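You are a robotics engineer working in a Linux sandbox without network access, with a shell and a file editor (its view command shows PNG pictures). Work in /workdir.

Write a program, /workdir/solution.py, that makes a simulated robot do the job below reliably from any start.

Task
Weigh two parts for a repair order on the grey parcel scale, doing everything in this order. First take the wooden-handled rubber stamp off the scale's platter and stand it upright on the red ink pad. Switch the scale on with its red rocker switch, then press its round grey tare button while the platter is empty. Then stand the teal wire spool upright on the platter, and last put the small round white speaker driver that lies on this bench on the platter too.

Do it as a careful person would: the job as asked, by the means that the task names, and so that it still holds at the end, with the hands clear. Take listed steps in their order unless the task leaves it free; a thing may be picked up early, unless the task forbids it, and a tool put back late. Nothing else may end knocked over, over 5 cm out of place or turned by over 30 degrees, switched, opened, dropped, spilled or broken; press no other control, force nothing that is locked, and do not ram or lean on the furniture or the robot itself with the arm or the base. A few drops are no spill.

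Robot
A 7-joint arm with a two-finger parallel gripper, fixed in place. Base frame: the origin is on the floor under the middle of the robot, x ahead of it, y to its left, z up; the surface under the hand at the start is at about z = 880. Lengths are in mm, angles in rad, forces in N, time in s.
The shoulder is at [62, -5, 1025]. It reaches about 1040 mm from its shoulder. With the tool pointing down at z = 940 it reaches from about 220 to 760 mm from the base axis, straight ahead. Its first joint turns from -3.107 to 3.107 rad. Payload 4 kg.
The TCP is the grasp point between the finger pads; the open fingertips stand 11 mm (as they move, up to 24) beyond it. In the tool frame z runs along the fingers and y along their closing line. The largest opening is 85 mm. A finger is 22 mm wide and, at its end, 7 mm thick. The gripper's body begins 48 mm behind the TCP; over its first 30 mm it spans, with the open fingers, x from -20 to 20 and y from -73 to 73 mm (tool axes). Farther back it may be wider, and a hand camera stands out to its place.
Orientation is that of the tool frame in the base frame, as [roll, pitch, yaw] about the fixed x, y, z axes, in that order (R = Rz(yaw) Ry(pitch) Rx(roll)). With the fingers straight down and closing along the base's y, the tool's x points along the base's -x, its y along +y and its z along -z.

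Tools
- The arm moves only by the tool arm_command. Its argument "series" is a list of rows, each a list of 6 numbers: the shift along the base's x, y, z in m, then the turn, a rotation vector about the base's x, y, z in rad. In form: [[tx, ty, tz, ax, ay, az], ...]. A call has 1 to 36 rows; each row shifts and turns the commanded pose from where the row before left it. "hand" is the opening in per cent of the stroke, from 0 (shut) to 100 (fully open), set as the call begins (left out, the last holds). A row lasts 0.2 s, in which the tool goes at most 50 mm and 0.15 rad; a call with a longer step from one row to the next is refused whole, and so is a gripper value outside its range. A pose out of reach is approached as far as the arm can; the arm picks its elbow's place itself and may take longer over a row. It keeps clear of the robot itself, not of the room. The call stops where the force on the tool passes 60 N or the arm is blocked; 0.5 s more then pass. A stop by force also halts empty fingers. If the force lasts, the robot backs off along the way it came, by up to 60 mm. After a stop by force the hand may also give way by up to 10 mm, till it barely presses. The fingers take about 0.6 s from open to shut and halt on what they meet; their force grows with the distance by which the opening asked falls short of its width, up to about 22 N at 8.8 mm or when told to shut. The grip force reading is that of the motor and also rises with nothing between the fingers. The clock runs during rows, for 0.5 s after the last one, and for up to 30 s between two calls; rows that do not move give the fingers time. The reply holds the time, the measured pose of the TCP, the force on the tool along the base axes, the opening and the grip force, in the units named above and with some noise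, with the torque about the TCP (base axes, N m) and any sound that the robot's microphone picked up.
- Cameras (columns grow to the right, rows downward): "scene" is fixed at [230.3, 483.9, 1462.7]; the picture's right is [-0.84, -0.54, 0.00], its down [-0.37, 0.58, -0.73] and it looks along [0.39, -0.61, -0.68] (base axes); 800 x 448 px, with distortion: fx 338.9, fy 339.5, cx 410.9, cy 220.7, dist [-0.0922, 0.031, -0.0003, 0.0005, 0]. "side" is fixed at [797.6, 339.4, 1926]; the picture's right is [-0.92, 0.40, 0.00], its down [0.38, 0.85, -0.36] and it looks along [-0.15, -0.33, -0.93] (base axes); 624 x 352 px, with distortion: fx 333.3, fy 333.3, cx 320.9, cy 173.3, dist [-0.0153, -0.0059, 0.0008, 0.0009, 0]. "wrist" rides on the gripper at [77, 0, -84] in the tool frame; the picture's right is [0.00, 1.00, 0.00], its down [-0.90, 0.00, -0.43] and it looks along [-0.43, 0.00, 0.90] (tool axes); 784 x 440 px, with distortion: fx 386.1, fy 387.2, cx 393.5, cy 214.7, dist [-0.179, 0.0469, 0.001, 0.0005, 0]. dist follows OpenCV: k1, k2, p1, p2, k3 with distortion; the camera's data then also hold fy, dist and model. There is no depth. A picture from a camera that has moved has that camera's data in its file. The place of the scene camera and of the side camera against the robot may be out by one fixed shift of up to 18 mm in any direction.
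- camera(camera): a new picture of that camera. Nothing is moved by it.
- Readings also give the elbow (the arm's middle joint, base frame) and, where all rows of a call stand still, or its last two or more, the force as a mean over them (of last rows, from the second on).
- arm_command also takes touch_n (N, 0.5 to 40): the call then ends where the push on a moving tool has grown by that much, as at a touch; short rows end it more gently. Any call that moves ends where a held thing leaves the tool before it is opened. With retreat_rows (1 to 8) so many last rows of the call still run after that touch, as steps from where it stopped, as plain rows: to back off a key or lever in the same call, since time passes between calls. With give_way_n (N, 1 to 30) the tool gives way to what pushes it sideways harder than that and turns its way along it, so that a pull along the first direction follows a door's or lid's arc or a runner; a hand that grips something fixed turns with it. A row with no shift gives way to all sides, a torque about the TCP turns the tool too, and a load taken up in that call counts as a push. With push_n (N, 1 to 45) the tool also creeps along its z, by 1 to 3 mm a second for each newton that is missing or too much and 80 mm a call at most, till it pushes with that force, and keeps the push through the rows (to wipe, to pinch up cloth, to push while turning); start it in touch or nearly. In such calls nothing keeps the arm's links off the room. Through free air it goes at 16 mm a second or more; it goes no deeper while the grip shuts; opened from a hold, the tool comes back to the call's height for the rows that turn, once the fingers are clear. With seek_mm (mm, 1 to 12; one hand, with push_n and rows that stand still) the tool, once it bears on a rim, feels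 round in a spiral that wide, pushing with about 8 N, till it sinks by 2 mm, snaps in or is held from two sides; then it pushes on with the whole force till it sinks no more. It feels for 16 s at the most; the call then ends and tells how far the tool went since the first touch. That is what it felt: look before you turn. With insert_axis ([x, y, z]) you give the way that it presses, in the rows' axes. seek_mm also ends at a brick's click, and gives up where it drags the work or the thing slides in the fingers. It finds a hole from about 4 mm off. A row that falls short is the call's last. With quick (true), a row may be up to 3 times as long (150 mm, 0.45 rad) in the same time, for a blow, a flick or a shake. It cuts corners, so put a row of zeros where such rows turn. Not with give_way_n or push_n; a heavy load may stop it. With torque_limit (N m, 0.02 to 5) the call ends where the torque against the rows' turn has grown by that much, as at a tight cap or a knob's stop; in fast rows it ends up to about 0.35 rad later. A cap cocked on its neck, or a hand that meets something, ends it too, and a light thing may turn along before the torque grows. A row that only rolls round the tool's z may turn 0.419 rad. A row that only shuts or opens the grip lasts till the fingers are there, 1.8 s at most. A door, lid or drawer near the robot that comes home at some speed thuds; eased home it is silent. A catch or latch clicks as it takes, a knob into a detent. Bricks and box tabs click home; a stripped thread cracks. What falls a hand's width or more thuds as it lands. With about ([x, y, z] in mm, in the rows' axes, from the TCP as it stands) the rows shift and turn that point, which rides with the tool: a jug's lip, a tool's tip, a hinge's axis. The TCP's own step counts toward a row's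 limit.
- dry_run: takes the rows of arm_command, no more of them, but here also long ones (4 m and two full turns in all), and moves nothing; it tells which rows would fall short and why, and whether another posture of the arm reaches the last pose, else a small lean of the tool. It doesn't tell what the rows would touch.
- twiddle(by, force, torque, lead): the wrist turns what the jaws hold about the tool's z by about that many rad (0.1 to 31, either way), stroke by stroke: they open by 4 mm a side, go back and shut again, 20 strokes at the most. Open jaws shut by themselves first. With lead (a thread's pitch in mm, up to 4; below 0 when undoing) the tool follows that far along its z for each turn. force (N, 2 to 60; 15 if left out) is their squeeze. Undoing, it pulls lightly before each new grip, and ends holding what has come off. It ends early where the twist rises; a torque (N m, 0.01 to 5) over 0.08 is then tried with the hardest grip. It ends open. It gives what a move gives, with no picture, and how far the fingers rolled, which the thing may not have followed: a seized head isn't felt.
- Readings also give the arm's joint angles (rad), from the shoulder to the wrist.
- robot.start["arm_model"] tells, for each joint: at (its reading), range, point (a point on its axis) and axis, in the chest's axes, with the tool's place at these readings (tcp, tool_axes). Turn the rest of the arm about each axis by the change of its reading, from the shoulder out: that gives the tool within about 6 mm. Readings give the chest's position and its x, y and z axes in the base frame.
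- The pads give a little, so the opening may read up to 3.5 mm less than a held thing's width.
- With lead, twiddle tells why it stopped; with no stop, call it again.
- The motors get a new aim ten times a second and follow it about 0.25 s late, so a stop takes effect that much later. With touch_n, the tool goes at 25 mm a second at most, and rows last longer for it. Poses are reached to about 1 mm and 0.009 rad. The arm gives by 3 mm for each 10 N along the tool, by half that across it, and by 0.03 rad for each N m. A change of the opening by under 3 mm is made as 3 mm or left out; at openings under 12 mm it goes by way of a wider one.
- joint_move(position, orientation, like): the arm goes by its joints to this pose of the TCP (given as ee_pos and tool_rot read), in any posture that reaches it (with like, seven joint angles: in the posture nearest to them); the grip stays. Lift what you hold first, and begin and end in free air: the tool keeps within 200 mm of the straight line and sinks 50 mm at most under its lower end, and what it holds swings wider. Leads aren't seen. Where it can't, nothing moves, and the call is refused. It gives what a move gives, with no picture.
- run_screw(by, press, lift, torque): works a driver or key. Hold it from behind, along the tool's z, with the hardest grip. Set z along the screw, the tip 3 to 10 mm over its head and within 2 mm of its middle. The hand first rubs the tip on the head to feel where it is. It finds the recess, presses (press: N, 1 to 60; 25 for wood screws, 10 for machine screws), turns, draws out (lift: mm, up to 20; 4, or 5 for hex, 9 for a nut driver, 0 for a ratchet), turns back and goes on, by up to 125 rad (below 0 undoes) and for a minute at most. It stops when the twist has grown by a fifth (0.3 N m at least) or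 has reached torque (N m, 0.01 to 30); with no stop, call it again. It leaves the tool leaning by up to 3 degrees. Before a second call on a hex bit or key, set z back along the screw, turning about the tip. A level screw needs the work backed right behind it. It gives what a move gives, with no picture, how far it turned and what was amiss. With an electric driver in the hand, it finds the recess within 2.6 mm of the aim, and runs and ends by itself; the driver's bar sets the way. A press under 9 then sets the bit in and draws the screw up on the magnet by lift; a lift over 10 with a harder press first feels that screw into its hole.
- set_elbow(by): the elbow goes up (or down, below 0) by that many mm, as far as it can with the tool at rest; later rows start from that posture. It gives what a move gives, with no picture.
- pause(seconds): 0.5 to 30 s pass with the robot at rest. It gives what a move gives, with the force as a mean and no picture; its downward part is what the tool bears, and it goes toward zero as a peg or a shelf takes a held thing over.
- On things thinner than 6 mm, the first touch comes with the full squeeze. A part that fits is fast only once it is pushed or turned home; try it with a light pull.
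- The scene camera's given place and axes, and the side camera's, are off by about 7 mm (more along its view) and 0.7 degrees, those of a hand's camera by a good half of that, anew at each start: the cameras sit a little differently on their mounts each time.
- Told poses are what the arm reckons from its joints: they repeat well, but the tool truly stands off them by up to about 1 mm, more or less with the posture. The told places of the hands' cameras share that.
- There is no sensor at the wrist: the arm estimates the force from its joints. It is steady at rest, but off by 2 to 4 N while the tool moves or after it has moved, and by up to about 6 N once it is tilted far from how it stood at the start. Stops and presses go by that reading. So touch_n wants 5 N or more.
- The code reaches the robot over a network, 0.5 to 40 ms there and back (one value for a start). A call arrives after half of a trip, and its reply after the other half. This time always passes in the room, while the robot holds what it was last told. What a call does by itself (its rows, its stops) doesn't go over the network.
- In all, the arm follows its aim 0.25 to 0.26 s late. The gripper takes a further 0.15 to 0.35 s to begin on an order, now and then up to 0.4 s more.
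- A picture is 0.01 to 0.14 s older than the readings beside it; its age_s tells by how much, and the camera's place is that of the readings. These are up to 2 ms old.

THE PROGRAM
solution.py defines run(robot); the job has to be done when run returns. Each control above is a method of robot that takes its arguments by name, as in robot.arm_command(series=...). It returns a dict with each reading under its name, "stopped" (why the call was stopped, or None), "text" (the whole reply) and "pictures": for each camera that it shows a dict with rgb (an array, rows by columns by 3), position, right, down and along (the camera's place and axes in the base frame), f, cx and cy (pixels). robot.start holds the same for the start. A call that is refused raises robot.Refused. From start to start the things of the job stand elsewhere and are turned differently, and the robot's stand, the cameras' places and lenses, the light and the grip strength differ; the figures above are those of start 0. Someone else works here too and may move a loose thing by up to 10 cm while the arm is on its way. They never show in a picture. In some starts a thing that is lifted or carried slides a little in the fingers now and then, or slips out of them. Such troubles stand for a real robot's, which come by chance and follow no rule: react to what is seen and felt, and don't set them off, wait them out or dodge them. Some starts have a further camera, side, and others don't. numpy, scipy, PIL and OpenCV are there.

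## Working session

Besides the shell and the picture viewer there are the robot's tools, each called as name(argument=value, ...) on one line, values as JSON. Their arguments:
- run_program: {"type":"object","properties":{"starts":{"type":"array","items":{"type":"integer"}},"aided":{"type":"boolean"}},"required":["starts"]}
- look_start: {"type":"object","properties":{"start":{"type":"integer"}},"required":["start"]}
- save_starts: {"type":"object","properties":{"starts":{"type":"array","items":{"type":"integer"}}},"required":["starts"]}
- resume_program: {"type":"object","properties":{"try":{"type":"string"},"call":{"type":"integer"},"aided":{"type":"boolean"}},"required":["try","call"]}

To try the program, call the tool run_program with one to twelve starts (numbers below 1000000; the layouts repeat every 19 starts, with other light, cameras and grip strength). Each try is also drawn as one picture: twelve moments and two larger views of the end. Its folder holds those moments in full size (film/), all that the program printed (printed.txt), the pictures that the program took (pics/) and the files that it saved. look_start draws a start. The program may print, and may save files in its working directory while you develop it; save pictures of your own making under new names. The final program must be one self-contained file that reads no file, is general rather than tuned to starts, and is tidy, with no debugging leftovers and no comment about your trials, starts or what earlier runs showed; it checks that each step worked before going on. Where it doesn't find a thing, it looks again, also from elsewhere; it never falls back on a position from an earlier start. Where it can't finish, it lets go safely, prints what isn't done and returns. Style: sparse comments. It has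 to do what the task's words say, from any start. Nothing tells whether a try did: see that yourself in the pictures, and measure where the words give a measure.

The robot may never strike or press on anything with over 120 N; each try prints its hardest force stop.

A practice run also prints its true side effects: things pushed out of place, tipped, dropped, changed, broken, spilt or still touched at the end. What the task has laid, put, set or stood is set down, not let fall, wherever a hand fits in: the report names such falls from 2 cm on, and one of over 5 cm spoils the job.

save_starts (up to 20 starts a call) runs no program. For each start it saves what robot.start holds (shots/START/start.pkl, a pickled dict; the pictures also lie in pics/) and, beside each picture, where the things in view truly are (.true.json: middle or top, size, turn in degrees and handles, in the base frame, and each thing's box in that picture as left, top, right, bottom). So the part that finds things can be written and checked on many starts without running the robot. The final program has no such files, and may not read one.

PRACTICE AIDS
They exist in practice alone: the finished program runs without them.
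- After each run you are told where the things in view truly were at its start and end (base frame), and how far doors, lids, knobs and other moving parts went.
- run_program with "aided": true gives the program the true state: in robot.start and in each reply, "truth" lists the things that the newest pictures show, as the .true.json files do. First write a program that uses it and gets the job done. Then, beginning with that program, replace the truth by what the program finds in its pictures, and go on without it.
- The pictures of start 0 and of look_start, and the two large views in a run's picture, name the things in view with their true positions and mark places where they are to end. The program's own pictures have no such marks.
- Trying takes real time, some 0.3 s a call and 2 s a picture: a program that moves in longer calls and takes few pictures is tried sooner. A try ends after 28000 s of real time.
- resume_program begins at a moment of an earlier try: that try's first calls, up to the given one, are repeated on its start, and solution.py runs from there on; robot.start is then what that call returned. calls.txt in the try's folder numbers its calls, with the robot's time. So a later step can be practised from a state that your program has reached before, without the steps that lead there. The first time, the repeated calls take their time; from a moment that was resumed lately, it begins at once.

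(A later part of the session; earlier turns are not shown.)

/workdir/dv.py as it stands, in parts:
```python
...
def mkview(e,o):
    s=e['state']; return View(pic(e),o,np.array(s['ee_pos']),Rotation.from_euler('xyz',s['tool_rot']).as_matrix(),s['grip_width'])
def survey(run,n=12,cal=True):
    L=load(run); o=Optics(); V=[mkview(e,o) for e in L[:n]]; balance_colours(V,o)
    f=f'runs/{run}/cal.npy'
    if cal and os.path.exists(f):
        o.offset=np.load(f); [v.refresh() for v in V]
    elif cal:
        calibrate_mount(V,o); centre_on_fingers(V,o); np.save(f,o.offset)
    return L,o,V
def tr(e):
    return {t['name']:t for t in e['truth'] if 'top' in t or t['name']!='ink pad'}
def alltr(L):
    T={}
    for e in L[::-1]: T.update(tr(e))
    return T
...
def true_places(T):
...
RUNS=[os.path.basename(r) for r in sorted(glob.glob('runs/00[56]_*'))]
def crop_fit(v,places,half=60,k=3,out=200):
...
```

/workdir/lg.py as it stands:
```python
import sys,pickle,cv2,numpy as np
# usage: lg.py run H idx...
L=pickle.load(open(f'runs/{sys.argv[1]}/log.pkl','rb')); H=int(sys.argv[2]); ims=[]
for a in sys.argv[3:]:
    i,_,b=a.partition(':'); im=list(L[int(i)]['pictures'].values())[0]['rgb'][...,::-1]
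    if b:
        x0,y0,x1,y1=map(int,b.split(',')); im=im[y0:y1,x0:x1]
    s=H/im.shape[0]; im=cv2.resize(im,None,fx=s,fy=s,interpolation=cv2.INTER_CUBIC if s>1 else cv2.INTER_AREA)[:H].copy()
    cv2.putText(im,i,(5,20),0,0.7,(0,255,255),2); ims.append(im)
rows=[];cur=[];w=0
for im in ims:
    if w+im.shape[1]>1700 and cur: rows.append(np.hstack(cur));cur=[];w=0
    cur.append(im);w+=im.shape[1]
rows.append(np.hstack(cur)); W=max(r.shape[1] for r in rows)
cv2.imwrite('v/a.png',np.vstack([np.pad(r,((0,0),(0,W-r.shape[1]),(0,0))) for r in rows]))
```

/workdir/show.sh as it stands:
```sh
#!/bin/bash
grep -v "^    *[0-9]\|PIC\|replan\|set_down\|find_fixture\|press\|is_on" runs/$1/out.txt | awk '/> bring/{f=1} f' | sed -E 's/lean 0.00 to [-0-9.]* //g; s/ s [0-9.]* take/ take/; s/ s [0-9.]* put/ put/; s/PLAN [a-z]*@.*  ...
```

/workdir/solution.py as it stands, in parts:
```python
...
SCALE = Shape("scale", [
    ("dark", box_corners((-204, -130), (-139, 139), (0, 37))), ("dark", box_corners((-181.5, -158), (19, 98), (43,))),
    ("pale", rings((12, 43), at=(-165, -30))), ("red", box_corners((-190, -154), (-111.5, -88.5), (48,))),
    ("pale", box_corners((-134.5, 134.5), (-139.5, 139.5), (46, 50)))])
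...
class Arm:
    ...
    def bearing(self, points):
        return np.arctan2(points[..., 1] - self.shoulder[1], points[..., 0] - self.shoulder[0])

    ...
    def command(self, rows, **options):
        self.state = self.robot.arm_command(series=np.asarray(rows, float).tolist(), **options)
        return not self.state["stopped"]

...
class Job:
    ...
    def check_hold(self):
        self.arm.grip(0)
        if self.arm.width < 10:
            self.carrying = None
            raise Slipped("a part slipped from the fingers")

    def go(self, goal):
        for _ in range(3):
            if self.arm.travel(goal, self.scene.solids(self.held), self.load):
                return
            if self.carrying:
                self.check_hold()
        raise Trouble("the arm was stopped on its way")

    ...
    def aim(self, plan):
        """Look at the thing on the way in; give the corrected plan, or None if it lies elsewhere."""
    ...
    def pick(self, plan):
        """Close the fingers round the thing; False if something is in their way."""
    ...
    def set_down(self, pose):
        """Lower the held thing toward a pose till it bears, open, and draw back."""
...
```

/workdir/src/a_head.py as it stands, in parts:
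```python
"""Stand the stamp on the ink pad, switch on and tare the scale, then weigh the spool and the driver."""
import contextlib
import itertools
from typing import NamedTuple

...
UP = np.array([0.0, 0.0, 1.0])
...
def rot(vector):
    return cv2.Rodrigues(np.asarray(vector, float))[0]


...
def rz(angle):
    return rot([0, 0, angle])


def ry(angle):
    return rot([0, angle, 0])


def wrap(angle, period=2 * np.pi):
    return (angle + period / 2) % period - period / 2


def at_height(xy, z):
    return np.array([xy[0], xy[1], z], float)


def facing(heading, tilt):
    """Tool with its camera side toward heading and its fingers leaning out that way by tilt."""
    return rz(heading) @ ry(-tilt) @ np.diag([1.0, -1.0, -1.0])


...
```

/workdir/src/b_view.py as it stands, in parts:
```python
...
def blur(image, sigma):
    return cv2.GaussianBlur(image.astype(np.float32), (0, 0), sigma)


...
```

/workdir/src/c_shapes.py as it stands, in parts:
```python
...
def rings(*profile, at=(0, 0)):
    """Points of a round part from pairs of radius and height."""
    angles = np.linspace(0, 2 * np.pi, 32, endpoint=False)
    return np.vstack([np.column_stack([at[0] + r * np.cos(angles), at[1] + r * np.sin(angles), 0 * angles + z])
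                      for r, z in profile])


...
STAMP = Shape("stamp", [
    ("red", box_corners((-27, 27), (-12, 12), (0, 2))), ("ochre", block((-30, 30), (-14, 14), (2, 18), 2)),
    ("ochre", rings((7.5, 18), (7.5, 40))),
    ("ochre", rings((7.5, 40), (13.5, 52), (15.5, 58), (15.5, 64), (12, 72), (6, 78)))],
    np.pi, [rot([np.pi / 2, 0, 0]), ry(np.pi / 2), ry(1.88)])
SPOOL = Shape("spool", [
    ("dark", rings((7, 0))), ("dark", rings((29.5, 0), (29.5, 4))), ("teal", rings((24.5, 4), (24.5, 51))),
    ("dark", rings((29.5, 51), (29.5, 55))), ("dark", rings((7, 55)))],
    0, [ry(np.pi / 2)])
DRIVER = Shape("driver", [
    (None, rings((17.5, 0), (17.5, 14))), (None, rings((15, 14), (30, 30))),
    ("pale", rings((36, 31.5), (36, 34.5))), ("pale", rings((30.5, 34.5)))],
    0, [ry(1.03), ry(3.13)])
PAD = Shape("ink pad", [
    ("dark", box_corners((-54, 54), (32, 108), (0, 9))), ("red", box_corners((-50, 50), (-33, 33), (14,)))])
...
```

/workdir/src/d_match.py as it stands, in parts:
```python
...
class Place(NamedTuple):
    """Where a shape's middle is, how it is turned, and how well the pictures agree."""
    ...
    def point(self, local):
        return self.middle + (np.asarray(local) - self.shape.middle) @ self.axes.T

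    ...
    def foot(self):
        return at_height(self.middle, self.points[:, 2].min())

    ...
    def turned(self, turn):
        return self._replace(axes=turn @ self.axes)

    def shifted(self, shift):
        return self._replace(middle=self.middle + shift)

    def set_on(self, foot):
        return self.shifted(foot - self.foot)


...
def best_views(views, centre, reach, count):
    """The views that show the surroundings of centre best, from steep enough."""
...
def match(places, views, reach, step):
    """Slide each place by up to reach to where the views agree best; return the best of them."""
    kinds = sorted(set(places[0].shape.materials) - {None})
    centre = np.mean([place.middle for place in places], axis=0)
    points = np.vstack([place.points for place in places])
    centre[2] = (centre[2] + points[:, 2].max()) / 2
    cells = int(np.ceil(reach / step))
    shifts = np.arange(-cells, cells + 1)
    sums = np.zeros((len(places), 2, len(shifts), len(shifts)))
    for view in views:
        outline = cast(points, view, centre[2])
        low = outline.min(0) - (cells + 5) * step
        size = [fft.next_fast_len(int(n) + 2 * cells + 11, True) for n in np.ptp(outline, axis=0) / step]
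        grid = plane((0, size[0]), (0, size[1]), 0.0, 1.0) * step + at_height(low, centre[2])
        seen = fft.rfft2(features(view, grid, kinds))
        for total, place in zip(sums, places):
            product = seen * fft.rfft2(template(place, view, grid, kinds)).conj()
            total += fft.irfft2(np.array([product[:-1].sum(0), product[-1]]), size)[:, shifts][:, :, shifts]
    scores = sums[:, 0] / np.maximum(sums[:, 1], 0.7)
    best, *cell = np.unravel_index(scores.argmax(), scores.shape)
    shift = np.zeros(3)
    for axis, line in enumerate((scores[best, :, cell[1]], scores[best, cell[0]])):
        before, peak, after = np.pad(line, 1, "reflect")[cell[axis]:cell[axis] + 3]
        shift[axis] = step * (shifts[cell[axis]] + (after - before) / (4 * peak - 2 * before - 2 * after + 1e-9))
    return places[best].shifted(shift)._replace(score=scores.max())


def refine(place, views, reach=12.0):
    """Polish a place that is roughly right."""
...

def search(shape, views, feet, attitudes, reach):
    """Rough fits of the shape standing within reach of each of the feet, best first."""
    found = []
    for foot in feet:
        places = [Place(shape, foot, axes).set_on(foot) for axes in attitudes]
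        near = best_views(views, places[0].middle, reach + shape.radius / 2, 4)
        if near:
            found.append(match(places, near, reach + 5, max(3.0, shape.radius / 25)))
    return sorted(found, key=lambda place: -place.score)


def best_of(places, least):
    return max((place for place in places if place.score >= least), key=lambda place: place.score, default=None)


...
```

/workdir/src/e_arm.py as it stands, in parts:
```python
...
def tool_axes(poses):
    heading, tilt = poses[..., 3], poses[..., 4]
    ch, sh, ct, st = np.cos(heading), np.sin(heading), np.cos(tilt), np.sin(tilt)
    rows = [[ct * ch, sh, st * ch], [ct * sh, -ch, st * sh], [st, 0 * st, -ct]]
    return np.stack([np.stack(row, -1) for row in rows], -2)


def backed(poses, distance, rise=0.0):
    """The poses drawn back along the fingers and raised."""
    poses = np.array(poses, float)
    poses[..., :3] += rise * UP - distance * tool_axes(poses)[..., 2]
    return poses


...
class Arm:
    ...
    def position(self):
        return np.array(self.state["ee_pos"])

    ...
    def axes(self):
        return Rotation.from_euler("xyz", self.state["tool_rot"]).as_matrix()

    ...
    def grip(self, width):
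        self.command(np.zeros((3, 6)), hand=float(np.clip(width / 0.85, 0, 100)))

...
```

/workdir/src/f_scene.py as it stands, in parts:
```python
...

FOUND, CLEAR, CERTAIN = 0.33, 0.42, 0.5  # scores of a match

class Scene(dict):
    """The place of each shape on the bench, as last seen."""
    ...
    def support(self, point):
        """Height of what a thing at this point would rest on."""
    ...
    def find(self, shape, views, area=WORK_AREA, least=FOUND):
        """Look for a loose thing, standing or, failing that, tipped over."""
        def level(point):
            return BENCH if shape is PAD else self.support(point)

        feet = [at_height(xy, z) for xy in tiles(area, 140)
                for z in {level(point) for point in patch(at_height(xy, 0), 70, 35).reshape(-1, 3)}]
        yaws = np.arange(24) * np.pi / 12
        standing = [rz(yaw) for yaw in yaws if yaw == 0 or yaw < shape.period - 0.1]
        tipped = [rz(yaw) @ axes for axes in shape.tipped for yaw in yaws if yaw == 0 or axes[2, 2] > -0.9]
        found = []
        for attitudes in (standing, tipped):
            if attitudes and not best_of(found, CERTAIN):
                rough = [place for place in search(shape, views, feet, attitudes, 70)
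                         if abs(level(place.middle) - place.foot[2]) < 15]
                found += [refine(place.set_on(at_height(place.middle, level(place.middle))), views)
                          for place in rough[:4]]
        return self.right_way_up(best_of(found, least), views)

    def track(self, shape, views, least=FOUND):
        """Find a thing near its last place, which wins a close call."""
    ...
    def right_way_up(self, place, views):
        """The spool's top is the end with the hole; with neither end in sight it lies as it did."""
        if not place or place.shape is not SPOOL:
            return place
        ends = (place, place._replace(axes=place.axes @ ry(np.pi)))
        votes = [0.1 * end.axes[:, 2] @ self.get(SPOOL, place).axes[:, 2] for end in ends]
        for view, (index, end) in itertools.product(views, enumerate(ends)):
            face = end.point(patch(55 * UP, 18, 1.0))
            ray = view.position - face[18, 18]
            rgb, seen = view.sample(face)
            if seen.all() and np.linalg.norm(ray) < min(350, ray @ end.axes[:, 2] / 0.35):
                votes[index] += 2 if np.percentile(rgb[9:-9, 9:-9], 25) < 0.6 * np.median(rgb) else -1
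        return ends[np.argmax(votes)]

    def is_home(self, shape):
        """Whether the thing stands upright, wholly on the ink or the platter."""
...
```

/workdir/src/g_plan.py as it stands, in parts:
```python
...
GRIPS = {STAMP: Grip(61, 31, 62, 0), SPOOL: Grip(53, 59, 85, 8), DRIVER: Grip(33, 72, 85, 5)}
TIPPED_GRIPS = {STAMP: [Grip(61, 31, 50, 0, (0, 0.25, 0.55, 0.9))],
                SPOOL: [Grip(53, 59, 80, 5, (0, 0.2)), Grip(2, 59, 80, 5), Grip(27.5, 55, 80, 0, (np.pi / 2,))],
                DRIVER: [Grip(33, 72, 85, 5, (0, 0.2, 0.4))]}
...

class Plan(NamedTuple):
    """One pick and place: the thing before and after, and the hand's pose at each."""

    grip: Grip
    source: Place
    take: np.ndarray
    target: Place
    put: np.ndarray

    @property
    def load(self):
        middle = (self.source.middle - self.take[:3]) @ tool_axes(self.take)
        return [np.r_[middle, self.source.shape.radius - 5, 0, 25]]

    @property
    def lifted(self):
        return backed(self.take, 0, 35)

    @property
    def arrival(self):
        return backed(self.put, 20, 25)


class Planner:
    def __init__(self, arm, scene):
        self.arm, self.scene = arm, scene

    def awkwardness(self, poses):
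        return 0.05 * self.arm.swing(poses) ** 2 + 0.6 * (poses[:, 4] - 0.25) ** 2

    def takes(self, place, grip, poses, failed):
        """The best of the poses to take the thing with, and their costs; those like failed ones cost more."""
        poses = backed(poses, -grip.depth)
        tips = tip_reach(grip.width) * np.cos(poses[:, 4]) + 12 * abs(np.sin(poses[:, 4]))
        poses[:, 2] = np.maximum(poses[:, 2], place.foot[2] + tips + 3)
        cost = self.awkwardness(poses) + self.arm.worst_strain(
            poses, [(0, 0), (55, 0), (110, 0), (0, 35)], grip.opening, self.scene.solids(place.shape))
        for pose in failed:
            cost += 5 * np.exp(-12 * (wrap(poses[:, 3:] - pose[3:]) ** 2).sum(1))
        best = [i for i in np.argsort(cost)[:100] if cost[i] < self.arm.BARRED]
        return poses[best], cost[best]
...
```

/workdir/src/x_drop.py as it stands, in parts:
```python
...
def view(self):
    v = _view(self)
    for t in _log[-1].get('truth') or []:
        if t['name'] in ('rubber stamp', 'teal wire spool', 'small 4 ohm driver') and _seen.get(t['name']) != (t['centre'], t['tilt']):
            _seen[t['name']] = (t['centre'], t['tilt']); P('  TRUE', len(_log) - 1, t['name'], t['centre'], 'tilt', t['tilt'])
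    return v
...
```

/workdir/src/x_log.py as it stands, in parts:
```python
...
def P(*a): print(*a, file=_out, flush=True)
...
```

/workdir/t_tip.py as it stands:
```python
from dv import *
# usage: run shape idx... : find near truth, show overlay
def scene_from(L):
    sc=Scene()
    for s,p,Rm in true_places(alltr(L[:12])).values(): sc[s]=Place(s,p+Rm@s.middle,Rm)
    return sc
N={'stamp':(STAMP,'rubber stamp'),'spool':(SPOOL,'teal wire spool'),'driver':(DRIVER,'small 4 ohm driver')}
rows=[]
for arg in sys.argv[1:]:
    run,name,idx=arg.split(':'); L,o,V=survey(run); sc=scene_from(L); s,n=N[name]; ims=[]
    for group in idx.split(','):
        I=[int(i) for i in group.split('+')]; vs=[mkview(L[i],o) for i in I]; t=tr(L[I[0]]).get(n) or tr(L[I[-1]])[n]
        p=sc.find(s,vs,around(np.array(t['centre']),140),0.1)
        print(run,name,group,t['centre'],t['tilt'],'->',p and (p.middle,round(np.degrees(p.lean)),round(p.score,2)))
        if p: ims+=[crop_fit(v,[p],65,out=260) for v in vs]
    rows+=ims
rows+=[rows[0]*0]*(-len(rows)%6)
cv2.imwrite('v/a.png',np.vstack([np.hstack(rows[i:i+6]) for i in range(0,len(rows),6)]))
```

```bash
cd /workdir && ./show.sh 011_start5 200
```

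```text
> bring stamp
< plan stamp [0] = take [779 -256 991 -0.59 0.45] -> stamp@[680 58 933] yaw 2.13 put [680 58 955 0.31 0.45] (0.5s)
< track stamp@[779 -256 969] yaw 1.25 s 0.61
< track stamp@[779 -256 969] yaw 1.23 s 0.63
DROPPED stamp [760 -140 1069 -0.86 1.28]
  TRUE 14 rubber stamp [779 -157 969] tilt 0
< seek stamp@[779 -155 969] yaw 0.99 s 0.60
< plan stamp [0] = take [779 -155 991 -0.34 0.35] -> stamp@[681 58 933] yaw 2.13 put [680 57 955 0.8 0.35] (0.4s)
< track stamp@[778 -155 969] yaw 0.97 s 0.61
< track stamp@[779 -156 969] yaw 0.99 s 0.61
  TRUE 18 rubber stamp [674 55 979] tilt 9
< track ink pad NONE
  TRUE 19 rubber stamp [618 61 1104] tilt 12
  TRUE 20 rubber stamp [617 17 1104] tilt 13
< seek ink pad@[649 38 887] yaw 2.13 s 0.71
  TRUE 21 rubber stamp [673 55 979] tilt 13
< track ink pad NONE
  TRUE 22 rubber stamp [619 61 1105] tilt 13
  TRUE 23 rubber stamp [618 18 1106] tilt 14
< seek ink pad@[649 38 887] yaw 2.13 s 0.71
  TRUE 24 rubber stamp [674 58 980] tilt 14
< track ink pad NONE
  TRUE 25 rubber stamp [620 61 1105] tilt 14
  TRUE 26 rubber stamp [618 18 1106] tilt 14
< seek ink pad@[649 38 887] yaw 2.13 s 0.70
  TRUE 27 rubber stamp [675 58 982] tilt 15
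< track ink pad NONE
  TRUE 28 rubber stamp [621 61 1107] tilt 14
  TRUE 29 rubber stamp [618 18 1107] tilt 15
< seek ink pad@[649 38 887] yaw 2.13 s 0.71
  TRUE 30 rubber stamp [680 59 933] tilt 0
< track stamp@[679 59 933] yaw 2.25 s 0.49
< is_home stamp = True (0.0s)
> bring spool
< plan spool [0] = take [532 358 925 0.65 0.25] -> spool@[665 -287 957] yaw -1.18 put [666 -288 975 5.75 0.25] (0.9s)
< track spool@[531 356 907] yaw 0.00 s 0.77
< track spool@[531 355 907] yaw 0.00 s 0.73
DROPPED spool [669 -25 1074 0.44 1.15]
  TRUE 36 rubber stamp [681 60 933] tilt 0
  TRUE 36 teal wire spool [716 -59 910] tilt 90
< seek spool@[715 -58 909] lean 1.57 to 1.76 yaw 1.76 s 0.51
< plan spool [0] = take [710 -34 904 -1.58 0.1] -> spool@[665 -287 959] lean 1.57 to 2.70 yaw 2.70 put [642 -276 954 -0.64 0.1] (1.9s)
< track spool@[715 -57 909] lean 1.57 to 1.76 yaw 1.76 s 0.61
< track spool@[715 -57 909] lean 1.57 to 1.76 yaw 1.76 s 0.60
  TRUE 40 teal wire spool [642 -278 965] tilt 179
  TRUE 41 teal wire spool [644 -280 957] tilt 180
< track spool@[644 -278 957] lean 3.14 to 0.00 yaw 3.14 s 0.57
< is_home spool = False (0.0s)
< plan spool [0] = take [643 -284 976 1.5 -0.7] -> spool@[665 -287 959] lean 1.57 to -1.25 yaw 0.32 put [658 -269 954 5.03 0.87] (2.8s)
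< track spool@[643 -279 957] lean 3.14 to -0.10 yaw 3.04 s 0.59
< track spool NONE
< seek spool@[644 -279 957] lean 3.14 to 0.00 yaw 3.14 s 0.60
  TRUE 46 teal wire spool [661 -278 997] tilt 93
  TRUE 47 teal wire spool [666 -291 960] tilt 90
< track spool@[665 -289 959] lean 1.57 to -1.26 yaw -1.26 s 0.51
< is_home spool = False (0.0s)
< plan spool [0] = take [665 -289 959 0.31 0.2] -> spool@[620 -182 959] lean 1.57 to 2.83 yaw 2.83 put [620 -182 959 4.4 0.2] (3.0s)
< track spool@[664 -289 959] lean 1.57 to -1.26 yaw -1.26 s 0.50
< track spool@[664 -290 959] lean 1.57 to -1.26 yaw -1.26 s 0.47
  TRUE 50 teal wire spool [620 -180 1005] tilt 90
  TRUE 51 teal wire spool [617 -189 960] tilt 90
< track spool@[617 -188 959] lean 1.57 to 2.83 yaw 2.83 s 0.51
< is_home spool = False (0.0s)
< plan spool [0] = take [595 -181 955 -0.31 0.6] -> spool@[665 -287 957] yaw -1.49 put [665 -291 980 1.65 -0.97] (5.3s)
< track spool@[617 -188 959] lean 1.57 to 2.83 yaw 2.83 s 0.60
< track spool@[617 -188 959] lean 1.57 to 2.83 yaw 2.83 s 0.59
  TRUE 54 teal wire spool [664 -297 990] tilt 53
  TRUE 55 teal wire spool [664 -290 960] tilt 90
< track spool@[663 -289 959] lean 1.57 to 1.67 yaw 1.67 s 0.56
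< is_home spool = False (0.0s)
< plan spool [0] = take [661 -266 955 1.67 -0.5] -> spool@[665 -287 957] yaw -1.47 put [665 -291 980 4.81 1.07] (6.9s)
< track spool@[664 -290 959] lean 1.57 to -1.45 yaw -1.45 s 0.49
< plan spool [0] = take [664 -290 959 0.12 0.15] -> spool@[620 -182 959] lean 1.57 to 2.83 yaw 2.83 put [620 -182 959 4.4 0.15] (3.1s)
< track spool@[663 -288 959] lean 1.57 to -1.45 yaw -1.45 s 0.51
< track spool@[663 -288 959] lean 1.57 to -1.45 yaw -1.45 s 0.49
  TRUE 59 teal wire spool [620 -182 1005] tilt 90
  TRUE 60 teal wire spool [619 -185 959] tilt 90
< track spool@[619 -183 959] lean 1.57 to 2.83 yaw 2.83 s 0.51
< is_home spool = False (0.0s)
< plan spool [0] = take [597 -176 955 -0.31 0.6] -> spool@[665 -287 957] yaw -1.49 put [665 -291 980 1.65 -0.97] (6.0s)
< track spool@[619 -183 959] lean 1.57 to 2.81 yaw 2.81 s 0.58
< track spool@[618 -184 959] lean 1.57 to 2.83 yaw 2.83 s 0.62
  TRUE 63 teal wire spool [662 -271 991] tilt 178
  TRUE 64 teal wire spool [664 -287 957] tilt 180
< track spool@[663 -286 957] lean 3.14 to 0.00 yaw 3.14 s 0.59
< is_home spool = False (0.0s)
< plan spool [0] = take [662 -291 976 1.5 -0.7] -> spool@[665 -287 959] lean 1.57 to -1.25 yaw 0.32 put [658 -269 954 5.03 0.87] (3.1s)
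< track spool@[663 -286 957] lean 3.14 to -0.10 yaw 3.04 s 0.58
  TRUE 66 teal wire spool [710 -334 957] tilt 180
< track spool NONE
  TRUE 67 teal wire spool [712 -337 957] tilt 180
< seek spool@[712 -335 957] lean 3.14 to 0.00 yaw 3.14 s 0.61
< plan spool [0] = take [712 -340 976 1.64 -0.7] -> spool@[665 -287 959] lean 1.57 to -1.11 yaw 0.46 put [656 -270 954 5.18 0.87] (1.7s)
< track spool@[712 -335 957] lean 3.14 to -0.30 yaw 2.84 s 0.52
< track spool NONE
< seek spool@[711 -335 957] lean 3.14 to 0.00 yaw 3.14 s 0.59
  TRUE 73 teal wire spool [662 -283 963] tilt 179
  TRUE 74 teal wire spool [668 -297 957] tilt 180
< track spool@[667 -295 957] lean 3.14 to 0.00 yaw 3.14 s 0.59
< is_home spool = False (0.0s)
< plan spool [0] = take [667 -300 976 1.5 -0.7] -> spool@[665 -287 959] lean 1.57 to -1.25 yaw 0.32 put [658 -269 954 5.03 0.87] (2.7s)
< track spool@[667 -296 957] lean 3.14 to 0.22 yaw -2.92 s 0.57
< track spool NONE
< seek spool@[667 -295 957] lean 3.14 to 0.00 yaw 3.14 s 0.60
  TRUE 79 teal wire spool [659 -280 957] tilt 180
< seek spool@[659 -279 957] lean 3.14 to 0.00 yaw 3.14 s 0.60
< plan spool [0] = take [658 -284 976 1.5 -0.7] -> spool@[665 -287 959] lean 1.57 to -1.25 yaw 0.32 put [658 -269 954 5.03 0.87] (2.9s)
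< track spool@[659 -278 957] lean 3.14 to 0.00 yaw 3.14 s 0.58
< track spool NONE
< seek spool@[659 -279 957] lean 3.14 to 0.00 yaw 3.14 s 0.60
  TRUE 85 teal wire spool [660 -276 997] tilt 92
  TRUE 86 teal wire spool [671 -288 960] tilt 90
< track spool@[670 -286 959] lean 1.57 to -1.26 yaw -1.26 s 0.52
< is_home spool = False (0.0s)
< plan spool [0] = take [670 -286 959 0.31 0.2] -> spool@[620 -182 959] lean 1.57 to 2.83 yaw 2.83 put [620 -182 959 4.4 0.2] (3.2s)
< track spool@[670 -287 959] lean 1.57 to -1.23 yaw -1.23 s 0.50
< track spool@[669 -287 959] lean 1.57 to -1.26 yaw -1.26 s 0.48
  TRUE 89 teal wire spool [620 -180 1004] tilt 90
  TRUE 90 teal wire spool [625 -167 960] tilt 90
< track spool@[625 -166 959] lean 1.57 to 2.83 yaw 2.83 s 0.51
< is_home spool = False (0.0s)
< plan spool [0] = take [603 -159 955 -0.31 0.6] -> spool@[665 -287 957] yaw -1.49 put [665 -291 980 1.65 -0.97] (5.3s)
< track spool@[625 -166 959] lean 1.57 to 2.83 yaw 2.83 s 0.60
< track spool@[625 -166 959] lean 1.57 to 2.83 yaw 2.83 s 0.58
  TRUE 93 teal wire spool [663 -274 991] tilt 7
  TRUE 94 teal wire spool [664 -291 957] tilt 0
< track spool@[663 -290 957] yaw 0.00 s 0.63
< is_home spool = True (0.0s)
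> bring driver
< plan driver [0] = take [632 422 908 0.64 0.25] -> driver@[665 -182 947] yaw -1.18 put [666 -183 958 5.74 0.25] (0.6s)
< track driver@[631 420 897] yaw 0.00 s 0.66
< track driver@[631 420 897] yaw 0.00 s 0.65
DROPPED driver [677 52 1101 -0.53 1.08]
  TRUE 97 rubber stamp [730 109 901] tilt 106
  TRUE 97 small 4 ohm driver [596 28 905] tilt 175
> view_all
> withdraw
```

```bash
cd /workdir && python lg.py 011_start8 300 46:150,20,550,320 47:150,20,550,320 && cp v/a.png v/b.png && python lg.py 011_start7 300 14:150,0,550,300 15:150,0,550,300 && cp v/a.png v/c.png && python lg.py 011_start5 290 18 40 46 54 55 56 93 97:200,0,650,300 98:200,0,650,300 && python -c "
import cv2,numpy as np
I=[np.hstack([cv2.imread(f'v/{n}.png') for n in 'bc']),cv2.imread('v/a.png')]; W=max(i.shape[1] for i in I)
cv2.imwrite('v/a.png',np.vstack([np.pad(i,((0,0),(0,W-i.shape[1]),(0,0))) for i in I]))"
```

```text
(no output)
```

View /workdir/v/a.png

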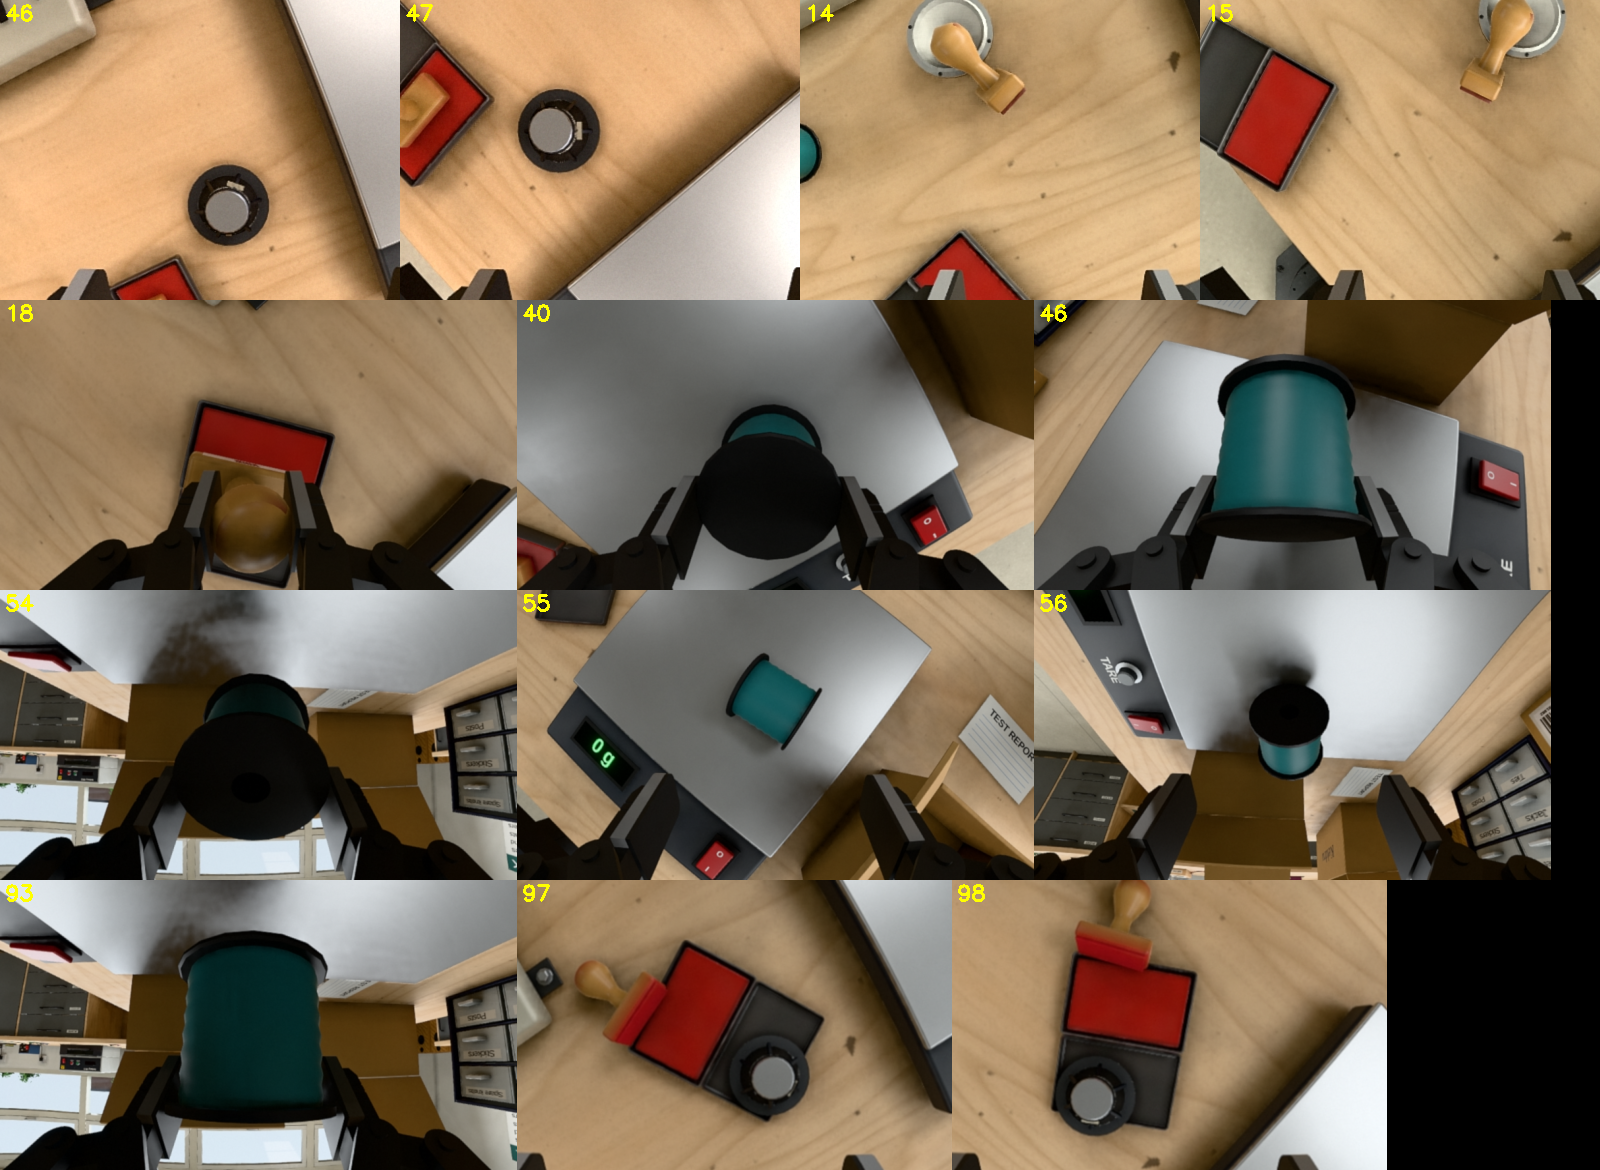

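```bash
cd /workdir && cat > ed.py <<'E'
def sub(p,*pairs):
    s=open(p).read()
    for a,b in pairs:
        assert a in s,(p,a)
        s=s.replace(a,b)
    open(p,'w').write(s)
def between(p,a,b,new):
    s=open(p).read(); i=s.index(a); j=s.index(b,i); open(p,'w').write(s[:i]+new+s[j:])
E
python - <<'E'
from ed import *
sub('src/c_shapes.py',('''    (None, rings((17.5, 0), (17.5, 14))), (None, rings((15, 14), (30, 30))),
    ("pale", rings((36, 31.5), (36, 34.5))),''','''    ("pale", rings((17.5, 0), (17.5, 14))), ("dark", rings((15, 14), (30, 30))), ("dark", rings((36, 31.5))),
    ("pale", rings((36, 31.5), (36, 34.5))),'''))
sub('src/d_match.py',('sorted(set(places[0].shape.materials) - {None})','sorted(set(places[0].shape.materials))'),
('''def search(shape''','''def loosen(place, views):
    """Let a tipped thing lean, roll and ride up on whatever it has fallen against."""
    views, floor = best_views(views, place.middle, place.shape.radius, 3), place.foot[2]
    if len(views) < 2:
        return place
    for size in (0.2, 0.12, 0.06):
        steps = size * np.arange(-2, 3)
        for axis in (rz(place.toward)[:, 1], place.axes[:, 2], UP):
            places = [place.turned(rot(step * axis)) for step in steps]
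            place = match([p.shifted(max(floor - p.foot[2], 0) * UP) for p in places], views, 9, 1.5)
        places = [place.shifted(25 * step * UP) for step in steps]
        place = match([p for p in places if p.foot[2] > floor - 1], views, 9, 1.5)
    return place._replace(score=place.score - 0.06)


def match_face_on(places, view):
    """The best of the places, whichever way the camera looks."""
    level = copy.copy(view)
    level.position, level.axes = np.zeros(3), facing(0, 0)
    turn = level.axes @ view.axes.T
    best = match([p.shifted(-view.position).swung(turn, np.zeros(3)) for p in places], [level], 6, 1.5)
    return best.swung(turn.T, np.zeros(3)).shifted(view.position)


def search(shape'''),
('''    def shifted(self, shift):''','''    def swung(self, turn, pivot):
        return self._replace(middle=pivot + turn @ (self.middle - pivot), axes=turn @ self.axes)

    def shifted(self, shift):'''))
sub('src/a_head.py',('import contextlib\n','import contextlib\nimport copy\n'))
sub('src/f_scene.py',('''        return self.right_way_up(best_of(found, least), views)

    def track''','''        if not best_of(found, CERTAIN):
            tipped = sorted((place for place in found if not place.upright), key=lambda place: -place.score)
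            found += [loosen(place, views) for place in tipped[:2]]
        return self.right_way_up(best_of(found, least), views)

    def track'''),
('''            if seen.all() and np.linalg.norm(ray) < min(350, ray @ end.axes[:, 2] / 0.35):
                votes[index] += 2 if np.percentile(rgb[9:-9, 9:-9], 25) < 0.6 * np.median(rgb) else -1
''','''            if seen.all() and np.linalg.norm(ray) < min(350, ray @ end.axes[:, 2] / 0.35):
                light = blur(rgb.mean(-1), 1.5)
                hole = np.percentile(light[9:-9, 9:-9], 25) < 0.7 * np.median(light)
                votes[index] += 2 * hole - (np.median(light) > 12)
'''))
E
python t_tip.py 011_start8:driver:46+47,46 011_start7:stamp:14+15 011_start5:driver:97+98 011_start5:stamp:97+98 011_start5:spool:55,56 006_start33:driver:35+36 011_start6:stamp:14+15 010_start2:stamp:14+15
```

```text
011_start8 driver 46+47 [508.0, 171.0, 897.0] 180 -> (array([509.73, 173.29, 897.67]), 179, np.float64(0.53))
011_start8 driver 46 [508.0, 171.0, 897.0] 180 -> (array([509.94, 172.93, 897.67]), 179, np.float64(0.54))
011_start7 stamp 14+15 [628.0, 163.0, 923.0] 65 -> (array([625.89, 162.69, 921.87]), 67, np.float64(0.33))
011_start5 driver 97+98 [596.0, 28.0, 905.0] 175 -> (array([593.83,  27.91, 903.67]), 179, np.float64(0.45))
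011_start5 stamp 97+98 [730.0, 109.0, 901.0] 106 -> (array([728.91, 109.76, 904.01]), 113, np.float64(0.34))
011_start5 spool 55 [664.0, -290.0, 960.0] 90 -> (array([ 663.57, -289.08,  959.5 ]), 90, np.float64(0.56))
011_start5 spool 56 [664.0, -290.0, 960.0] 90 -> (array([ 664.03, -290.46,  959.5 ]), 90, np.float64(0.5))
006_start33 driver 35+36 [661.0, 396.0, 905.0] 59 -> (array([660.19, 395.2 , 903.88]), 59, np.float64(0.49))
011_start6 stamp 14+15 [436.0, 177.0, 916.0] 108 -> (array([437.75, 175.12, 921.37]), 111, np.float64(0.47))
010_start2 stamp 14+15 [545.0, 15.0, 902.0] 108 -> (array([545.02,  14.61, 902.37]), 108, np.float64(0.43))
```

View /workdir/v/a.png

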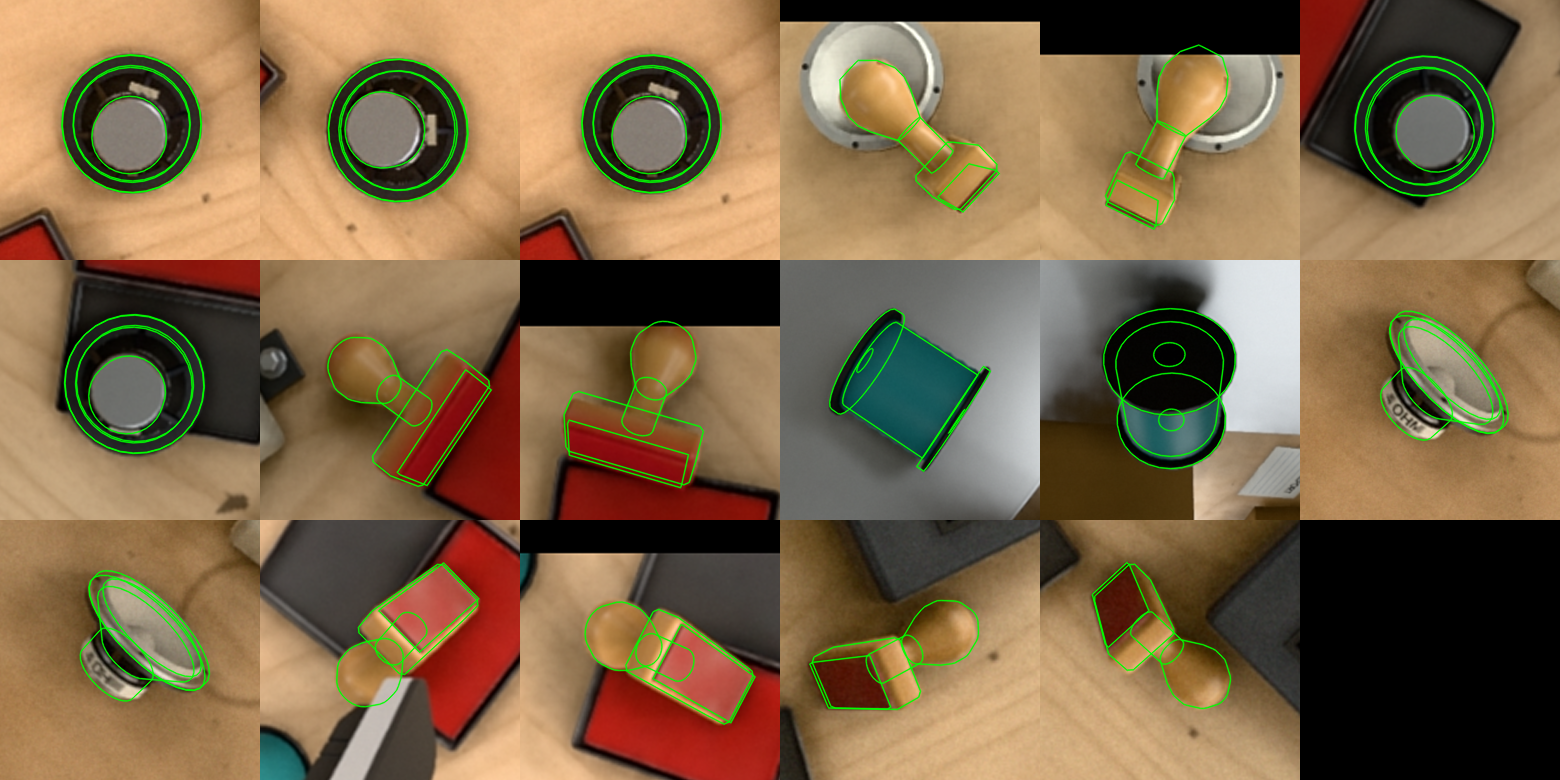

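```bash
cd /workdir && python - <<'E'
from ed import *
between('src/g_plan.py','class Plan(NamedTuple):','class Planner:','''class Plan(NamedTuple):
    """One pick and place: the thing before and after, and the hand's pose at each."""

    grip: Grip
    source: Place
    take: np.ndarray
    target: Place
    put: np.ndarray

    @property
    def tipped(self):
        """A thing that was picked up tipped may swing between the pads, and gets more room."""
        return self.grip != GRIPS[self.source.shape]

    @property
    def load(self):
        middle = (self.source.middle - self.take[:3]) @ tool_axes(self.take)
        return [np.r_[middle, self.source.shape.radius - 5, 0, 55 if self.tipped else 25]]

    @property
    def lifted(self):
        return backed(self.take, 0, 65 if self.tipped else 35)

    @property
    def arrival(self):
        """Short of the spot, so that the camera sees it past the load."""
        return self.put + [*rz(self.put[3]) @ ((0, 0, 65) if self.tipped else (-55, 0, 40)), 0, 0]

    def held_in(self, view):
        turn = view.tool @ tool_axes(self.take).T
        return self.source.swung(turn, self.take[:3]).shifted(view.tcp - self.take[:3])

    def as_seen(self, view):
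        """The plan with the thing swung in the grip as the view shows it."""
        held = self.held_in(view)
        for angles in (np.arange(-1.8, 1.81, 0.2), np.arange(-0.15, 0.16, 0.05)):
            pivot = held.point(self.grip.height * UP)
            held = match_face_on([held.swung(rot(angle * view.tool[:, 1]), pivot) for angle in angles], view)
        source = held.swung(tool_axes(self.take) @ view.tool.T, view.tcp).shifted(self.take[:3] - view.tcp)
        return self._replace(source=source) if held.score > FAINT else self


''')
sub('src/f_scene.py',('FOUND, CLEAR, CERTAIN = 0.33, 0.42, 0.5','FAINT, FOUND, CLEAR, CERTAIN = 0.26, 0.33, 0.42, 0.5'))
E
cat > t_hand.py <<'E'
from dv import *
import re
def plans_of(run):
    out={}; cur=None
    for line in open(f'runs/{run}/out.txt'):
        m=re.match(r'< plan (\w+) .*?@(\[.*?\]) lean (\S+) to (\S+) yaw (\S+) s \S+ take (\[.*?\])',line)
        if m: cur=m.groups()
        m=re.match(r'  PIC (\d+)',line)
        if m: out[int(m[1])]=cur
    return out
ims=[]
for run,idx in (('011_start5',[40,46,50,54,59,63,73,85,93]),('011_start6',[18]),('010_start4',[18]),('010_start1',[29])):
    L,o,V=survey(run); P=plans_of(run)
    for i in idx:
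        name,mid,lean,to,yaw,take=P[i]; s={'spool':SPOOL,'stamp':STAMP}[name]; lean,to,yaw=map(float,(lean,to,yaw)); take=np.array(eval(take))
        ax=rz(to)@ry(lean)
        if s is STAMP and abs(wrap(yaw-to,np.pi))>1: ax=ax@rz(np.pi/2)
        src=Place(s,np.array(eval(mid)),ax)
        g=min(TIPPED_GRIPS[s],key=lambda g:np.linalg.norm(src.point(g.height*UP)-take[:3]))
        pl=Plan(g,src,take,src,take); v=mkview(L[i],o); t=time.time(); q=pl.as_seen(v); h=q.held_in(v); T=tr(L[i])[{'spool':'teal wire spool','stamp':'rubber stamp'}[name]]
        print(run,i,'expected',round(np.degrees(pl.held_in(v).lean)),'seen',round(np.degrees(h.lean)),'true',T['tilt'],h.middle-T['centre'],'score %.2f %.1fs'%(h.score,time.time()-t))
        ims.append(crop_fit(v,[h],50,out=260))
cv2.imwrite('v/a.png',np.vstack([np.hstack(ims[i:i+6]) for i in range(0,len(ims),6)]))
E
python t_hand.py
cat > t_empty.py <<'E'
from dv import *
rng=np.random.default_rng(0); res={}
for run in RUNS:
    L,o,V=survey(run); sc=Scene()
    for s,p,Rm in true_places(alltr(L[:12])).values(): sc[s]=Place(s,p+Rm@s.middle,Rm)
    for e in L[12::2]:
        if 'wrist' not in e['pictures']: continue
        v=mkview(e,o); T=tr(e)
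        for s in (STAMP,SPOOL,DRIVER,PAD):
          for k in range(2):
            xy=v.position+v.axes[:,2]*(v.position[2]-900)/-v.axes[2,2]+rng.normal(0,70,3)
            if any(np.linalg.norm(np.array(t.get('centre',t.get('top')))[:2]-xy[:2])<(130 if s is PAD or n=='ink pad' else 85) for n,t in T.items() if n in('rubber stamp','teal wire spool','small 4 ohm driver','ink pad')): continue
            ax=np.eye(3) if k==0 or not s.tipped else s.tipped[rng.integers(len(s.tipped))]
            p=Place(s,xy,rz(rng.uniform(0,7))@ax).set_on(at_height(xy,sc.support(xy)))
            res.setdefault((s.name,k),[]).append(refine(p,[v]).score)
for k,r in res.items(): print(k,len(r),np.percentile(r,[50,90,97,100]))
E
python t_empty.py
```

```text
011_start5 40 expected 90 seen 12 true 179 [ 0.47 -4.09 12.02] score 0.35 0.0s
011_start5 46 expected 90 seen 90 true 93 [-0.17  2.06  1.52] score 0.61 0.0s
011_start5 50 expected 90 seen 90 true 90 [ 1.2   1.55 -1.2 ] score 0.00 0.0s
011_start5 54 expected 0 seen 57 true 53 [-0.22  6.25  2.71] score 0.38 0.0s
011_start5 59 expected 90 seen 90 true 90 [ 0.83  2.41 -0.7 ] score 0.00 0.0s
011_start5 63 expected 0 seen 3 true 178 [-0.19 -0.32  0.42] score 0.54 0.0s
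011_start5 73 expected 90 seen 90 true 179 [-3.22  9.79 29.26] score 0.00 0.0s
011_start5 85 expected 90 seen 90 true 92 [0.17 2.21 0.24] score 0.63 0.0s
011_start5 93 expected 0 seen 6 true 7 [-0.23  1.2   0.43] score 0.63 0.0s
011_start6 18 expected 0 seen 6 true 2 [ 2.13  0.89 -5.34] score 0.33 0.0s
010_start4 18 expected 14 seen 16 true 14 [ 0.46  0.11 -2.08] score 0.42 0.0s
010_start1 29 expected 0 seen 43 true 180 [  3.15 -12.88  -0.41] score 0.34 0.0s
('spool', 1) 78 [-0.    0.04  0.06  0.1 ]
('driver', 0) 84 [0.   0.16 0.2  0.25]
('driver', 1) 83 [0.02 0.13 0.17 0.22]
('ink pad', 0) 49 [-0.01  0.07  0.11  0.12]
('stamp', 0) 85 [0.   0.05 0.13 0.19]
('stamp', 1) 77 [-0.01  0.03  0.09  0.21]
('spool', 0) 66 [0.   0.05 0.13 0.16]
('ink pad', 1) 40 [-0.01  0.09  0.11  0.13]
```

View /workdir/v/a.png

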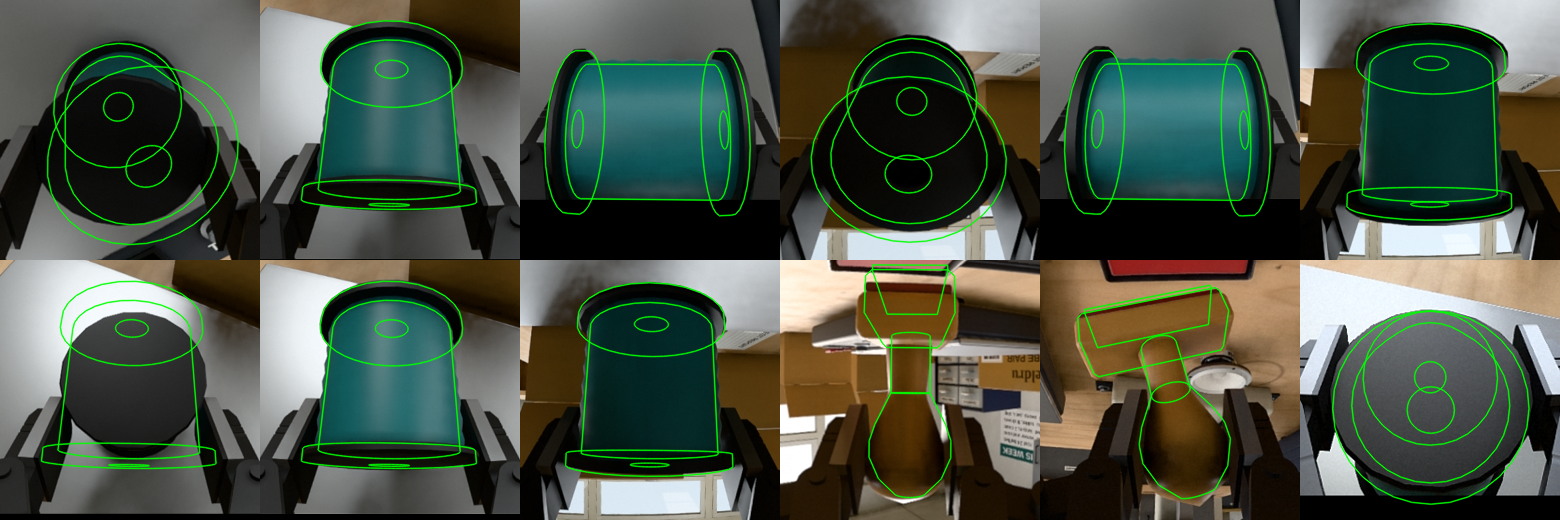

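```bash
cd /workdir && cat > src/x_exp.py <<'E'


def _run(robot):
    job = Job(robot); arm = job.arm; job.survey()
    for shape, name in ((SPOOL, 'teal wire spool'), (DRIVER, 'small 4 ohm driver'), (STAMP, 'rubber stamp')):
        def truth():
            r = robot.camera(camera='wrist'); t = [t for t in r['truth'] if t['name'] == name]
            return (t[0]['tilt'], np.round((np.array(t[0]['centre']) - arm.position) @ arm.axes).tolist()) if t else None
        try:
            plan = job.aim(job.plan(shape, [])); job.pick(plan); arm.line(plan.lifted)
            base = np.r_[job.scene[SCALE].point((-120, 0, 170)), 0, 0]; base[3] = arm.bearing(base) + 1.3
            job.go(base); w = arm.width; P('EXP', name, 'width', w, truth(), arm.state['grip_force'])
            for k, d in enumerate((5, 4, 3, 2.5, 2, 1.5, 1, 0.5)):
                arm.line(base + [0, 0, 0, 0, (0.9, -0.4)[k % 2]], 20); a = truth(); w = arm.width
                arm.command(np.zeros((10, 6)), hand=(w - d) / 0.85)
                P('EXP d', d, 'w', w, 'before', a, 'after', truth(), 'force', arm.state['grip_force'], 'w', arm.width)
                job.check_hold()
            job.go(plan.lifted); job.set_down(plan.take)
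        except Slipped:
            P('EXP lost'); arm.grip(85)
E
cat src/[a-w]_*.py src/x_log.py src/x_exp.py > solution.py
```

```text
(no output)
```

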